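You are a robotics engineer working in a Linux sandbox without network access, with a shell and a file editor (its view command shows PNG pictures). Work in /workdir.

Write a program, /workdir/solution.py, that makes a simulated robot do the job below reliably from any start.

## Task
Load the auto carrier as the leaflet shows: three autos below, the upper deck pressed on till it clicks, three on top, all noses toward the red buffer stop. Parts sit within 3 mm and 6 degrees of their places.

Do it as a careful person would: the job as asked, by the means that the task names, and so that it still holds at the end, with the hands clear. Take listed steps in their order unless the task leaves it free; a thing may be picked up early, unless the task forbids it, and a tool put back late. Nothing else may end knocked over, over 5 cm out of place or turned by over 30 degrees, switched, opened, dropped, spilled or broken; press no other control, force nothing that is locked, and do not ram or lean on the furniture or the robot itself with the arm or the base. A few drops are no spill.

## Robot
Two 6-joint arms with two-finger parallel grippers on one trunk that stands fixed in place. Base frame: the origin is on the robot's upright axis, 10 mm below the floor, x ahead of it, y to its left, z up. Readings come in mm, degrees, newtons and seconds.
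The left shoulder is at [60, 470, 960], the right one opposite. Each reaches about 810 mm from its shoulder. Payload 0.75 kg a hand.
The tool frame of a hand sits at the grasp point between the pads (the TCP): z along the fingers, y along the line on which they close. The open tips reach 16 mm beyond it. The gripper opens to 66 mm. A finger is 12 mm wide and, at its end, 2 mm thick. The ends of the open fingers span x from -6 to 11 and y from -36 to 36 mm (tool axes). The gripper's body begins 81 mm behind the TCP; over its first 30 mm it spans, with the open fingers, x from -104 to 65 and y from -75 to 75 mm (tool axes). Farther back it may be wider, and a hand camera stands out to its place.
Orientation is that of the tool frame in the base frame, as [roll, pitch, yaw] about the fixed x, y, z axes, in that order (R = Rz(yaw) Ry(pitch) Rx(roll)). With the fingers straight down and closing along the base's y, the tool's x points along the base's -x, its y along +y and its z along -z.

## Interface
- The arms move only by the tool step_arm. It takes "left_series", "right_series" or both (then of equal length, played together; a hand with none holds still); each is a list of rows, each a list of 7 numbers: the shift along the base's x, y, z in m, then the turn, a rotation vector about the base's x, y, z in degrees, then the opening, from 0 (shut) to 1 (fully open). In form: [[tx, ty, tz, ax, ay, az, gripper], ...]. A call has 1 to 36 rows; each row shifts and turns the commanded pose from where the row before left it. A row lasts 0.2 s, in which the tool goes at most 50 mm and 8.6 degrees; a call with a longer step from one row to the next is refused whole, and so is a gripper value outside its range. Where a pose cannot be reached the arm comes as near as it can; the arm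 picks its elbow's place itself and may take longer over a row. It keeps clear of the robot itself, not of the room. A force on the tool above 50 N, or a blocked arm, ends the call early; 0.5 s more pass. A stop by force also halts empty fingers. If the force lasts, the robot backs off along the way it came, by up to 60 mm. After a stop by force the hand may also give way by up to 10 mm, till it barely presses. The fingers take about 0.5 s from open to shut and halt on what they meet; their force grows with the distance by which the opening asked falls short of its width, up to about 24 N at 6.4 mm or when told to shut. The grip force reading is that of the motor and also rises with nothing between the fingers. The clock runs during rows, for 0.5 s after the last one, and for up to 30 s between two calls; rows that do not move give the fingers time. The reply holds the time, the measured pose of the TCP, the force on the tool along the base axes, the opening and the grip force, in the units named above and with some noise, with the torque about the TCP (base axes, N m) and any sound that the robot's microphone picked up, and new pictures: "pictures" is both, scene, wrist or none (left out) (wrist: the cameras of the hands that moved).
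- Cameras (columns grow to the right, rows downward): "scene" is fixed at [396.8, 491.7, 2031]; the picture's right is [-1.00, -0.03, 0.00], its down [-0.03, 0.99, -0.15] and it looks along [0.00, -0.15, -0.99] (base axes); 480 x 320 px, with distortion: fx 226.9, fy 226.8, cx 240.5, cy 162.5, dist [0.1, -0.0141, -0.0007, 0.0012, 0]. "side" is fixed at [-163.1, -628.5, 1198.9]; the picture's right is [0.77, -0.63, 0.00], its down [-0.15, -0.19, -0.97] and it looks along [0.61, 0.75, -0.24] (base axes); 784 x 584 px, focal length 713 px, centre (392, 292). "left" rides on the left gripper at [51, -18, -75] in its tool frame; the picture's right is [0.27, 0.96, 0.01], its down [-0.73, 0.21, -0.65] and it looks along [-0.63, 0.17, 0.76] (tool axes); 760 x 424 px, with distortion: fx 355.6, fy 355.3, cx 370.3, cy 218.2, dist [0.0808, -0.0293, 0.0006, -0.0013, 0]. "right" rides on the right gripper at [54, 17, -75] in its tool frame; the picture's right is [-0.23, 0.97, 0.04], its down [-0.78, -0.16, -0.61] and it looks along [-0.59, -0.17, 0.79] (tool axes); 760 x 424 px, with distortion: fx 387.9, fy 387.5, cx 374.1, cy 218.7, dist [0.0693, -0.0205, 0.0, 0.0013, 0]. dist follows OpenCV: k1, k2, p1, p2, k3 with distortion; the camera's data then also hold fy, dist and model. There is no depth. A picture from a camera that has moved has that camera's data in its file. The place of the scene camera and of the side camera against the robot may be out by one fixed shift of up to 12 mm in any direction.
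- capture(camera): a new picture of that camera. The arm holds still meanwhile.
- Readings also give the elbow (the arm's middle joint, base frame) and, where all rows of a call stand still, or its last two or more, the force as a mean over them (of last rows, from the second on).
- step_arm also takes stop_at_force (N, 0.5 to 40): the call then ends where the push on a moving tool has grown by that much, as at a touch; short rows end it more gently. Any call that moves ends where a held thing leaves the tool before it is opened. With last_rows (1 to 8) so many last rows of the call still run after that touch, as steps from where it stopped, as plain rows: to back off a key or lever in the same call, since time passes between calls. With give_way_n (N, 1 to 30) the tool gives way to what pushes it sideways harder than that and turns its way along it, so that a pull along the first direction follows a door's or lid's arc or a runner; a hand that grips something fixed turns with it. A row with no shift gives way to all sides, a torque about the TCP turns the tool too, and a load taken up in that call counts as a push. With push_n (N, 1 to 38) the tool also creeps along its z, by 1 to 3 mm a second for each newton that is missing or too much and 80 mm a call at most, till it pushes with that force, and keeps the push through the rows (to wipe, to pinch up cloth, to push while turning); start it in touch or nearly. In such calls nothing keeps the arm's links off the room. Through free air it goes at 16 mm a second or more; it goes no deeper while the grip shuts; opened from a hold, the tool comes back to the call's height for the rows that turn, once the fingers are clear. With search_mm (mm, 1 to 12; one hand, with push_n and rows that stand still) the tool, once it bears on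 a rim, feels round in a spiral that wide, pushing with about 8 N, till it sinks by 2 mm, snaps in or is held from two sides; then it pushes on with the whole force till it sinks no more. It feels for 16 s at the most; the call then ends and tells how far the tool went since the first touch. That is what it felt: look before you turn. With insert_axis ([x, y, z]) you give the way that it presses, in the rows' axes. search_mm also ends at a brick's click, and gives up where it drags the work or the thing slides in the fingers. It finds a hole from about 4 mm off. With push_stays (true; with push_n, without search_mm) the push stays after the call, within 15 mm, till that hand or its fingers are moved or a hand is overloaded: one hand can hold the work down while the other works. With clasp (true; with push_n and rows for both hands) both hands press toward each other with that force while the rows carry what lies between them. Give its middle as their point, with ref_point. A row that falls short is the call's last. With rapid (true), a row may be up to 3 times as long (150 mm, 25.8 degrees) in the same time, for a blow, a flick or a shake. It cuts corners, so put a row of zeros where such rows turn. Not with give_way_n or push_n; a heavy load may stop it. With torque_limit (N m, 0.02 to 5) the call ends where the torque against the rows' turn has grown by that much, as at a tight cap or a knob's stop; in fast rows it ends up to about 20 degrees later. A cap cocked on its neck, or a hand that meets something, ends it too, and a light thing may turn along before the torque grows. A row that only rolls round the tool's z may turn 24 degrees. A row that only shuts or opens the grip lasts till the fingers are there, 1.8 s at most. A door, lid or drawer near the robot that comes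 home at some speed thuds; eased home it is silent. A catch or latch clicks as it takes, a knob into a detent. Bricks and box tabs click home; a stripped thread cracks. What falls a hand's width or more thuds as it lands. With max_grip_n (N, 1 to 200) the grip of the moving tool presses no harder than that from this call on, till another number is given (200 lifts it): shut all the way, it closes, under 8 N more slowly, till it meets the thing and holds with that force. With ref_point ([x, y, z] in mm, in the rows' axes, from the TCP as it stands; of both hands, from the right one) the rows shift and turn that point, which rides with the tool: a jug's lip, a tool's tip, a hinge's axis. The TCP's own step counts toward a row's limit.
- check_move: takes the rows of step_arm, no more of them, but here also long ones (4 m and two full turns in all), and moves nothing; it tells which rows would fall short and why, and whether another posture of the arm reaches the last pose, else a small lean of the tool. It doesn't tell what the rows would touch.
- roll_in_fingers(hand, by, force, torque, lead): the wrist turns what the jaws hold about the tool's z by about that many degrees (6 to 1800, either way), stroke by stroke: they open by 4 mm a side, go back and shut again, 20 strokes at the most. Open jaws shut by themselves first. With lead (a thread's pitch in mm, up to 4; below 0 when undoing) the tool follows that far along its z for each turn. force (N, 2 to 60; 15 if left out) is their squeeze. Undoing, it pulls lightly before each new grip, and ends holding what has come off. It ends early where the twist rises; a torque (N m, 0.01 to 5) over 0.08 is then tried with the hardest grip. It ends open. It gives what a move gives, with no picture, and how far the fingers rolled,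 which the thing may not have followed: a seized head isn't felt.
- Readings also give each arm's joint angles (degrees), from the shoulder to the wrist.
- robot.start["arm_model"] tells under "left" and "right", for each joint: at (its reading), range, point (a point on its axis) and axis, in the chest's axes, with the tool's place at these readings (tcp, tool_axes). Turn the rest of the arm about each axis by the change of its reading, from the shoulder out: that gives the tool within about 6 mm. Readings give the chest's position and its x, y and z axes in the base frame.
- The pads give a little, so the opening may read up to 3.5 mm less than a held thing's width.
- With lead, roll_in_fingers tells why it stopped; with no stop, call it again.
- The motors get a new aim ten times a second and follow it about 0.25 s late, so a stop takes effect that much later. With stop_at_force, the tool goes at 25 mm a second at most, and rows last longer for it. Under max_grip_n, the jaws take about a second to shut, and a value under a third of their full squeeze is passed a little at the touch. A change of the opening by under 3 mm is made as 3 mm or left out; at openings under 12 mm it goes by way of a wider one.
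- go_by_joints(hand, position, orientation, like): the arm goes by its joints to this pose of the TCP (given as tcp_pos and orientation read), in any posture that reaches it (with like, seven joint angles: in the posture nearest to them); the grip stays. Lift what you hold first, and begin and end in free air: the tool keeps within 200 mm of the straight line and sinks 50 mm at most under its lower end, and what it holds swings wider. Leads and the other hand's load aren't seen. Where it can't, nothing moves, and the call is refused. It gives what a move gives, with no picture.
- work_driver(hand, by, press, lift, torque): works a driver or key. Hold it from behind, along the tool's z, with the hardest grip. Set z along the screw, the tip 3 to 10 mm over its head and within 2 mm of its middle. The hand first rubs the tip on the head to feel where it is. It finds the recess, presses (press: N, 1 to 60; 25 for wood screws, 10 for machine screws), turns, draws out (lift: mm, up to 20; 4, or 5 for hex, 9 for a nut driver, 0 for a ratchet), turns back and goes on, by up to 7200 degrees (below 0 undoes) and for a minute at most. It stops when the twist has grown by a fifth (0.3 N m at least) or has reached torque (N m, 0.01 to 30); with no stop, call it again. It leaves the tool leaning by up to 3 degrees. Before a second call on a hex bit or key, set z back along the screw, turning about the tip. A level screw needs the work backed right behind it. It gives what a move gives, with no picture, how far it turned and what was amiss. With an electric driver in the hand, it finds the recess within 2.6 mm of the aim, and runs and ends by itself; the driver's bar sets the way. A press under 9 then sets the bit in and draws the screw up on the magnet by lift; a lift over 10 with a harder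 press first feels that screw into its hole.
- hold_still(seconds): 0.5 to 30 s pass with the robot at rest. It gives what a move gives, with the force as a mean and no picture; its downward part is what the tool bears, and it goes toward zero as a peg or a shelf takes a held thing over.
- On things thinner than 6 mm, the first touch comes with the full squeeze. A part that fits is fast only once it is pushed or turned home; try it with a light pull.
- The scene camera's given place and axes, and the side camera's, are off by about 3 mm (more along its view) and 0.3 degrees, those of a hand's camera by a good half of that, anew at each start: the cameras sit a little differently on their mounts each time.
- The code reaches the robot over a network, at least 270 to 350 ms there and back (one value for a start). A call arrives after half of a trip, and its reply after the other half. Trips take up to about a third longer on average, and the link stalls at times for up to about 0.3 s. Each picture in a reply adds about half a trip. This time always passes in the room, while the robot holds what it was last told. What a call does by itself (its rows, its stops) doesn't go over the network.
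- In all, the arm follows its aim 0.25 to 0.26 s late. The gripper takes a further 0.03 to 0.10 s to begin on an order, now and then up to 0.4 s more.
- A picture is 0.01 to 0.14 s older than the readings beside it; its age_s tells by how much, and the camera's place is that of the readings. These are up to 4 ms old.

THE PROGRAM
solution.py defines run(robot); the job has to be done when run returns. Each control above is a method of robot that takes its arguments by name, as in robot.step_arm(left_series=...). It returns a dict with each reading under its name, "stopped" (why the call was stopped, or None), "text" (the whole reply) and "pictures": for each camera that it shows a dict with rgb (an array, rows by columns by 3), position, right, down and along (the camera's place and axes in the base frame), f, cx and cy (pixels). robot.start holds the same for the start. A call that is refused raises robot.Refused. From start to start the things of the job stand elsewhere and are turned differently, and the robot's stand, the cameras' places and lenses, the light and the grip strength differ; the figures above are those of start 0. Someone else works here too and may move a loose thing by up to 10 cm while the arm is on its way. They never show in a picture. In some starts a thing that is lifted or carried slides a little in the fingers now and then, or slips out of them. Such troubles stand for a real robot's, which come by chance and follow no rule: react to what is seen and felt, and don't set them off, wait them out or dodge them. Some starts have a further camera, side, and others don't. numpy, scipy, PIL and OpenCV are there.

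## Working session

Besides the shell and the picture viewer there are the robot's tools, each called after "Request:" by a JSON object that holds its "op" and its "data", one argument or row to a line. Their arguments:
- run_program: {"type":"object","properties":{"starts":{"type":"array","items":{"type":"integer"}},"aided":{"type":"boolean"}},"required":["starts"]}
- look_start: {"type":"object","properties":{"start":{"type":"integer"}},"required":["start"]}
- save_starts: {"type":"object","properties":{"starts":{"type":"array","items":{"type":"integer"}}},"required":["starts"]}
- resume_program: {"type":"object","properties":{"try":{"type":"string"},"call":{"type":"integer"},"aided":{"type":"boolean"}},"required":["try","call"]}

Start 0 reads:
time_s: 0.0
left_tcp_pos: [294.0, 198.3, 1113.1]
left_orientation: [179.1, -0.7, 179.9]
left_ft_force: [-1.2, 0.6, 0.4]
left_wrist_torque: [0.03, -0.02, -0.01]
left_gripper_width: 65.9
left_finger_force: 0.1
left_joint angles: [49.3, 1.5, 0.0, 78.1, 0.0, 101.6, 49.1]
left_elbow: [104.1, 418.9, 1258.1]
right_tcp_pos: [280.7, -64.5, 1053.0]
right_orientation: [-179.0, -0.7, -179.5]
right_ft_force: [0.3, -0.3, -0.1]
right_wrist_torque: [-0.03, 0.06, 0.0]
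right_gripper_width: 65.9
right_finger_force: 0.1
right_joint angles: [61.4, 22.2, 0.0, 60.6, 0.1, 98.4, 60.9]
right_elbow: [141.2, -321.9, 1215.0]
chest position: [-0.1, 0.1, 960.1]
chest axes: [[1.0, 0.0, 0.0], [0.0, 1.0, 0.0], [0.0, 0.0, 1.0]]
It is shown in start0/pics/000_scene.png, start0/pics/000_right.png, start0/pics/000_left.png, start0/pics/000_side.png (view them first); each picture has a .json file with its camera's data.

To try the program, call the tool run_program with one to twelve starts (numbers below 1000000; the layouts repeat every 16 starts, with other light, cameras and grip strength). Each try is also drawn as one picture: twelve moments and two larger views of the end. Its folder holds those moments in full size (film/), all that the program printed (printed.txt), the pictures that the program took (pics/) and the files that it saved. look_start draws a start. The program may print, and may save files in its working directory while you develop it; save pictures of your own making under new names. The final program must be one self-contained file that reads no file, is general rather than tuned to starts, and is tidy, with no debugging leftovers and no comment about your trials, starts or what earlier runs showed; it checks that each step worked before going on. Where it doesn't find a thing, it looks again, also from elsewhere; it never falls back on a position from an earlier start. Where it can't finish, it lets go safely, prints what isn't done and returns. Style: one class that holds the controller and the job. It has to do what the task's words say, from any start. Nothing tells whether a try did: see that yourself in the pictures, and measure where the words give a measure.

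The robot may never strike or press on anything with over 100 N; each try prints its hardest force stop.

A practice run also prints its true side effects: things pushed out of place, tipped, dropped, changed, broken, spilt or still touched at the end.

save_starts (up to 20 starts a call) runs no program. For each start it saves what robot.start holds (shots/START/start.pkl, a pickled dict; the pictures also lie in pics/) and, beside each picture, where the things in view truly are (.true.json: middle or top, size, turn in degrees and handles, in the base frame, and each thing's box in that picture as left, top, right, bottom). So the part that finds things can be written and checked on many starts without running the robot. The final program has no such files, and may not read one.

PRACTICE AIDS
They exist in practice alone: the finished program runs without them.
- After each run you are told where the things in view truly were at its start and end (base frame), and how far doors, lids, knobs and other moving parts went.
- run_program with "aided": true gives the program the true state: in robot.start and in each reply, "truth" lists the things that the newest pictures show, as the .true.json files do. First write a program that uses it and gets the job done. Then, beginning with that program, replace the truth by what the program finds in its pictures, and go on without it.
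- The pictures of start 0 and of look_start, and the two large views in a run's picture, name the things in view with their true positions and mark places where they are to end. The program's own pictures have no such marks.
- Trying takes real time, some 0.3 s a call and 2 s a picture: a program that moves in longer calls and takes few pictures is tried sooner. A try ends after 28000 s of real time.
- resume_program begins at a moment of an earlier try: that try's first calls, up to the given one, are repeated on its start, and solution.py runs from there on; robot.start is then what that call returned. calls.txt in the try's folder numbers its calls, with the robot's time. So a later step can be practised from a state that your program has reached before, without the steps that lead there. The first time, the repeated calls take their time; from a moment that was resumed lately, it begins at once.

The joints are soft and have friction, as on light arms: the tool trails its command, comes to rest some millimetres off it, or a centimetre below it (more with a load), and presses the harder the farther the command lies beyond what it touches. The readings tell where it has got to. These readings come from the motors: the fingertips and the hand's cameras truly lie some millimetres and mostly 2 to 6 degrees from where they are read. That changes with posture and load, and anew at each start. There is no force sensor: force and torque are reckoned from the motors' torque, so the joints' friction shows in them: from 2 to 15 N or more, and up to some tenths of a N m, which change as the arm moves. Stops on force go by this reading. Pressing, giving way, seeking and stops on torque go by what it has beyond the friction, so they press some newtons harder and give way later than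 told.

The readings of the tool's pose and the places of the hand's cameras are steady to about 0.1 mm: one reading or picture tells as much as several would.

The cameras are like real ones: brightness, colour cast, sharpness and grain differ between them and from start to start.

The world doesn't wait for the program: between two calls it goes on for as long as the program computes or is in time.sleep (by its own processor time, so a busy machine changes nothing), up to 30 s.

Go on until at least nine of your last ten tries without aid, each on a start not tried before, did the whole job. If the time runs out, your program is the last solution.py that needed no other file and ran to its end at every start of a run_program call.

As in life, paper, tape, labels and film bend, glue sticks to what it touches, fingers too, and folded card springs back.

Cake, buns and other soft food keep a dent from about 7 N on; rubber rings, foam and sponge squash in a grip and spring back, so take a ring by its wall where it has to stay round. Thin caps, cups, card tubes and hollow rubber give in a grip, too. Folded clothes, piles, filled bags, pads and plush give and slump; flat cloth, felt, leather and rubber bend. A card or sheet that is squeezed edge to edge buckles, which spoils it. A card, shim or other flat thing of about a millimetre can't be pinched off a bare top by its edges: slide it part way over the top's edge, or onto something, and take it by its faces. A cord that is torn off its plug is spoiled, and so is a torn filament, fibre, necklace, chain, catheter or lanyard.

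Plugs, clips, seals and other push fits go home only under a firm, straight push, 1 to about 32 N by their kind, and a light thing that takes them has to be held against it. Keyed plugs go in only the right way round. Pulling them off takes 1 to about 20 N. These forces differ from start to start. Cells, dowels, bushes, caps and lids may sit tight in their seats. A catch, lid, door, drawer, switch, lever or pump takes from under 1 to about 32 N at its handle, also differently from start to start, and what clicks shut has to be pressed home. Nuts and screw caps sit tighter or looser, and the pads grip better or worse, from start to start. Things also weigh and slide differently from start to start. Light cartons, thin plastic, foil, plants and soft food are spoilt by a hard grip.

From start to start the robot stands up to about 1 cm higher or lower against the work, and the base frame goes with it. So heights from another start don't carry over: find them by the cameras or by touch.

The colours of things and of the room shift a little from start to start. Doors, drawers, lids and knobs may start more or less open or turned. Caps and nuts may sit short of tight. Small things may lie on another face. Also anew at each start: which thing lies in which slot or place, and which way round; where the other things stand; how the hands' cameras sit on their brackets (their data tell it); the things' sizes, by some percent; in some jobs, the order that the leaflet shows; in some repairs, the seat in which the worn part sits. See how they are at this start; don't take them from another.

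```bash
cd /workdir; ls -laR . | head -50; for f in start0/pics/*.json; do echo $f; cat $f; echo; done; nproc; python3 -c "import cv2, scipy, numpy; print(cv2.__version__, scipy.__version__, numpy.__version__)"
```

```text
.:
total 16
drwxr-xr-x  4 agent agent 4096 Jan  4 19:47 .
drwxr-xr-x 22 root  root  4096 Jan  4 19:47 ..
drwxr-xr-x  2 agent agent 4096 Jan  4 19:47 pics
drwxr-xr-x  3 agent agent 4096 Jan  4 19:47 start0

./pics:
total 8
drwxr-xr-x 2 agent agent 4096 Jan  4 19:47 .
drwxr-xr-x 4 agent agent 4096 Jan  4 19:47 ..

./start0:
total 12
drwxr-xr-x 3 agent agent 4096 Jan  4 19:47 .
drwxr-xr-x 4 agent agent 4096 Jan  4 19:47 ..
drwxr-xr-x 2 agent agent 4096 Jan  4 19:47 pics

./start0/pics:
total 1936
drwxr-xr-x 2 agent agent   4096 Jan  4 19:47 .
drwxr-xr-x 3 agent agent   4096 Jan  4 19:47 ..
-rw-r--r-- 1 agent agent    275 Jan  1  1970 000_left.json
-rw-r--r-- 1 agent agent 516689 Jan  1  1970 000_left.png
-rw-r--r-- 1 agent agent    272 Jan  1  1970 000_right.json
-rw-r--r-- 1 agent agent 450740 Jan  1  1970 000_right.png
-rw-r--r-- 1 agent agent    273 Jan  1  1970 000_scene.json
-rw-r--r-- 1 agent agent 247655 Jan  1  1970 000_scene.png
-rw-r--r-- 1 agent agent    197 Jan  1  1970 000_side.json
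-rw-r--r-- 1 agent agent 729949 Jan  1  1970 000_side.png
start0/pics/000_left.json
{"position": [244.6, 179.0, 1187.2], "right": [-0.2652, 0.9641, 0.0141], "down": [0.7414, 0.1945, 0.6423], "along": [0.6165, 0.1807, -0.7663], "f": 355.6, "cx": 370.3, "cy": 218.2, "fy": 355.3, "dist": [0.0808, -0.0293, 0.0006, -0.0013, 0], "model": "radial", "age_s": 0.051}
start0/pics/000_right.json
{"position": [227.1, -46.7, 1129.7], "right": [0.218, 0.9743, -0.0573], "down": [0.7862, -0.1406, 0.6018], "along": [0.5782, -0.1762, -0.7966], "f": 387.9, "cx": 374.1, "cy": 218.7, "fy": 387.5, "dist": [0.0693, -0.0205, 0.0, 0.0013, 0], "model": "radial", "age_s": 0.051}
start0/pics/000_scene.json
{"position": [396.8, 491.7, 2031.0], "right": [-0.9996, -0.0275, 0.0], "down": [-0.0272, 0.9885, -0.1487], "along": [0.0041, -0.1487, -0.9889], "f": 226.9, "cx": 240.5, "cy": 162.5, "fy": 226.8, "dist": [0.1, -0.0141, -0.0007, 0.0012, 0], "model": "radial", "age_s": 0.044}
start0/pics/000_side.json
{"position": [-163.1, -628.5, 1198.9], "right": [0.7738, -0.6334, 0.0], "down": [-0.1533, -0.1873, -0.9703], "along": [0.6146, 0.7508, -0.242], "f": 712.8, "cx": 392.0, "cy": 292.0, "age_s": 0.033}
2
4.12.0 1.16.1 2.3.5
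```

View /workdir/start0/pics/000_scene.png

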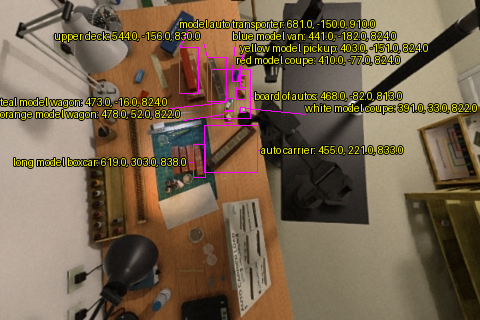

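View /workdir/start0/pics/000_right.png

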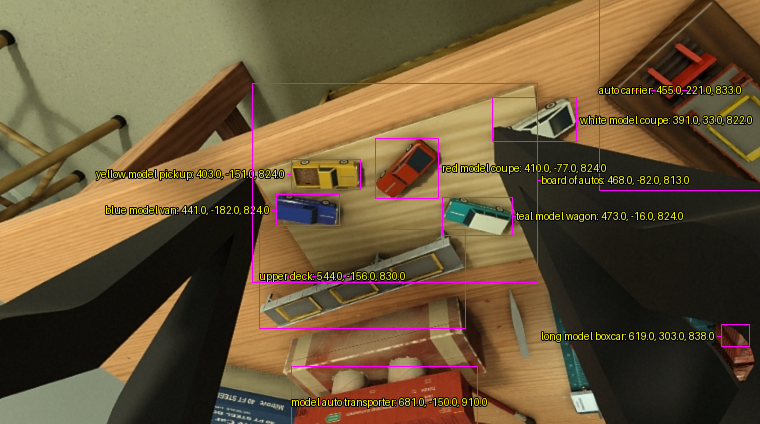

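View /workdir/start0/pics/000_left.png

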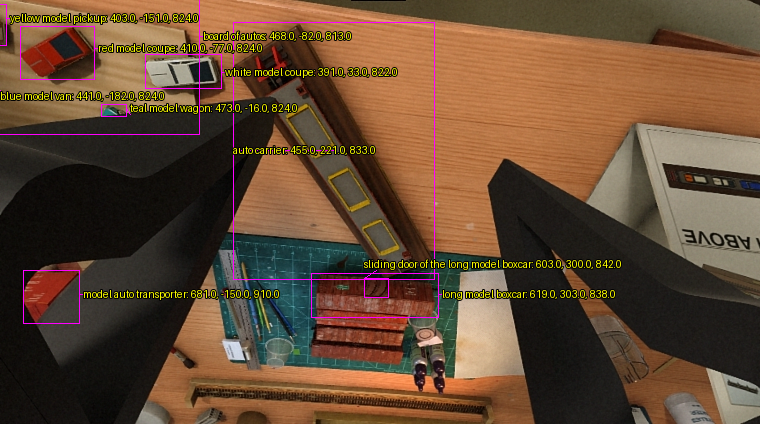

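View /workdir/start0/pics/000_side.png

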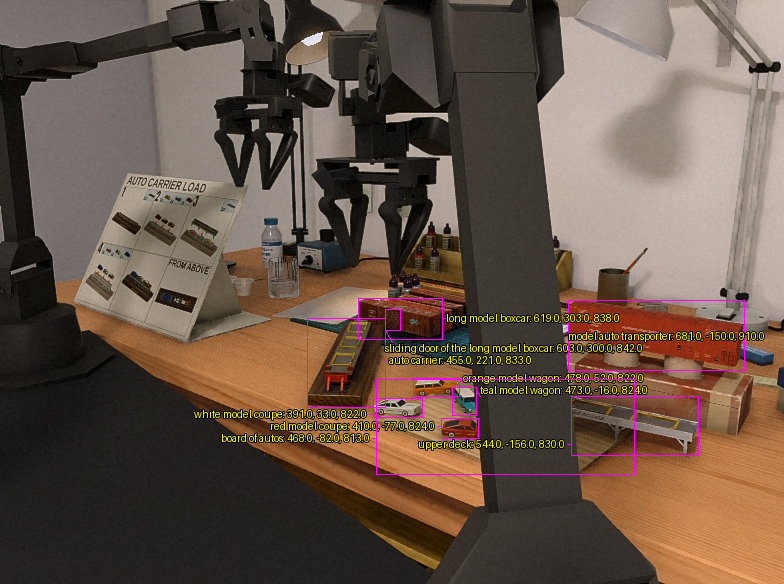

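Request:
{"op": "save_starts", "data": {
  "starts": [0,1,2,3,4,5,6,7,8,9,10,11,12,13,14,15]
}}

```text
shots/0: start.pkl, pics/000_scene.true.json, pics/000_right.true.json, pics/000_left.true.json, pics/000_side.true.json
shots/1: start.pkl, pics/000_scene.true.json, pics/000_right.true.json, pics/000_left.true.json, pics/000_side.true.json
shots/2: start.pkl, pics/000_scene.true.json, pics/000_right.true.json, pics/000_left.true.json, pics/000_side.true.json
shots/3: start.pkl, pics/000_scene.true.json, pics/000_right.true.json, pics/000_left.true.json, pics/000_side.true.json
shots/4: start.pkl, pics/000_scene.true.json, pics/000_right.true.json, pics/000_left.true.json, pics/000_side.true.json
shots/5: start.pkl, pics/000_scene.true.json, pics/000_right.true.json, pics/000_left.true.json, pics/000_side.true.json
shots/6: start.pkl, pics/000_scene.true.json, pics/000_right.true.json, pics/000_left.true.json, pics/000_side.true.json
shots/7: start.pkl, pics/000_scene.true.json, pics/000_right.true.json, pics/000_left.true.json, pics/000_side.true.json
shots/8: start.pkl, pics/000_scene.true.json, pics/000_right.true.json, pics/000_left.true.json, pics/000_side.true.json
shots/9: start.pkl, pics/000_scene.true.json, pics/000_right.true.json, pics/000_left.true.json, pics/000_side.true.json
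shots/10: start.pkl, pics/000_scene.true.json, pics/000_right.true.json, pics/000_left.true.json, pics/000_side.true.json
shots/11: start.pkl, pics/000_scene.true.json, pics/000_right.true.json, pics/000_left.true.json, pics/000_side.true.json
shots/12: start.pkl, pics/000_scene.true.json, pics/000_right.true.json, pics/000_left.true.json, pics/000_side.true.json
shots/13: start.pkl, pics/000_scene.true.json, pics/000_right.true.json, pics/000_left.true.json, pics/000_side.true.json
shots/14: start.pkl, pics/000_scene.true.json, pics/000_right.true.json, pics/000_left.true.json, pics/000_side.true.json
shots/15: start.pkl, pics/000_scene.true.json, pics/000_right.true.json, pics/000_left.true.json, pics/000_side.true.json
```

Request:
{"op": "look_start", "data": {
  "start": 1
}}

```text
time_s: 0.0
left_tcp_pos: [352.3, 285.6, 1086.3]
left_orientation: [179.4, -1.0, 179.8]
left_ft_force: [0.3, 0.2, -0.4]
left_wrist_torque: [-0.01, 0.02, 0.02]
left_gripper_width: 66.0
left_finger_force: 0.0
left_joint angles: [32.2, -1.7, 0.0, 87.0, 0.1, 95.9, 32.0]
left_elbow: [103.1, 442.9, 1262.1]
right_tcp_pos: [283.6, -49.4, 1057.5]
right_orientation: [-178.8, -0.6, -179.7]
right_ft_force: [0.7, -0.3, 0.0]
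right_wrist_torque: [0.06, -0.03, 0.0]
right_gripper_width: 66.0
right_finger_force: 0.0
right_joint angles: [62.0, 26.3, 0.0, 53.3, 0.0, 101.9, 61.7]
right_elbow: [147.1, -306.0, 1203.1]
chest position: [-0.1, -0.0, 960.0]
chest axes: [[1.0, 0.0, 0.0], [0.0, 1.0, 0.0], [0.0, 0.0, 1.0]]
pictures: runs/002_start1/pics/000_scene.png, runs/002_start1/pics/000_right.png, runs/002_start1/pics/000_left.png, runs/002_start1/pics/000_side.png
```

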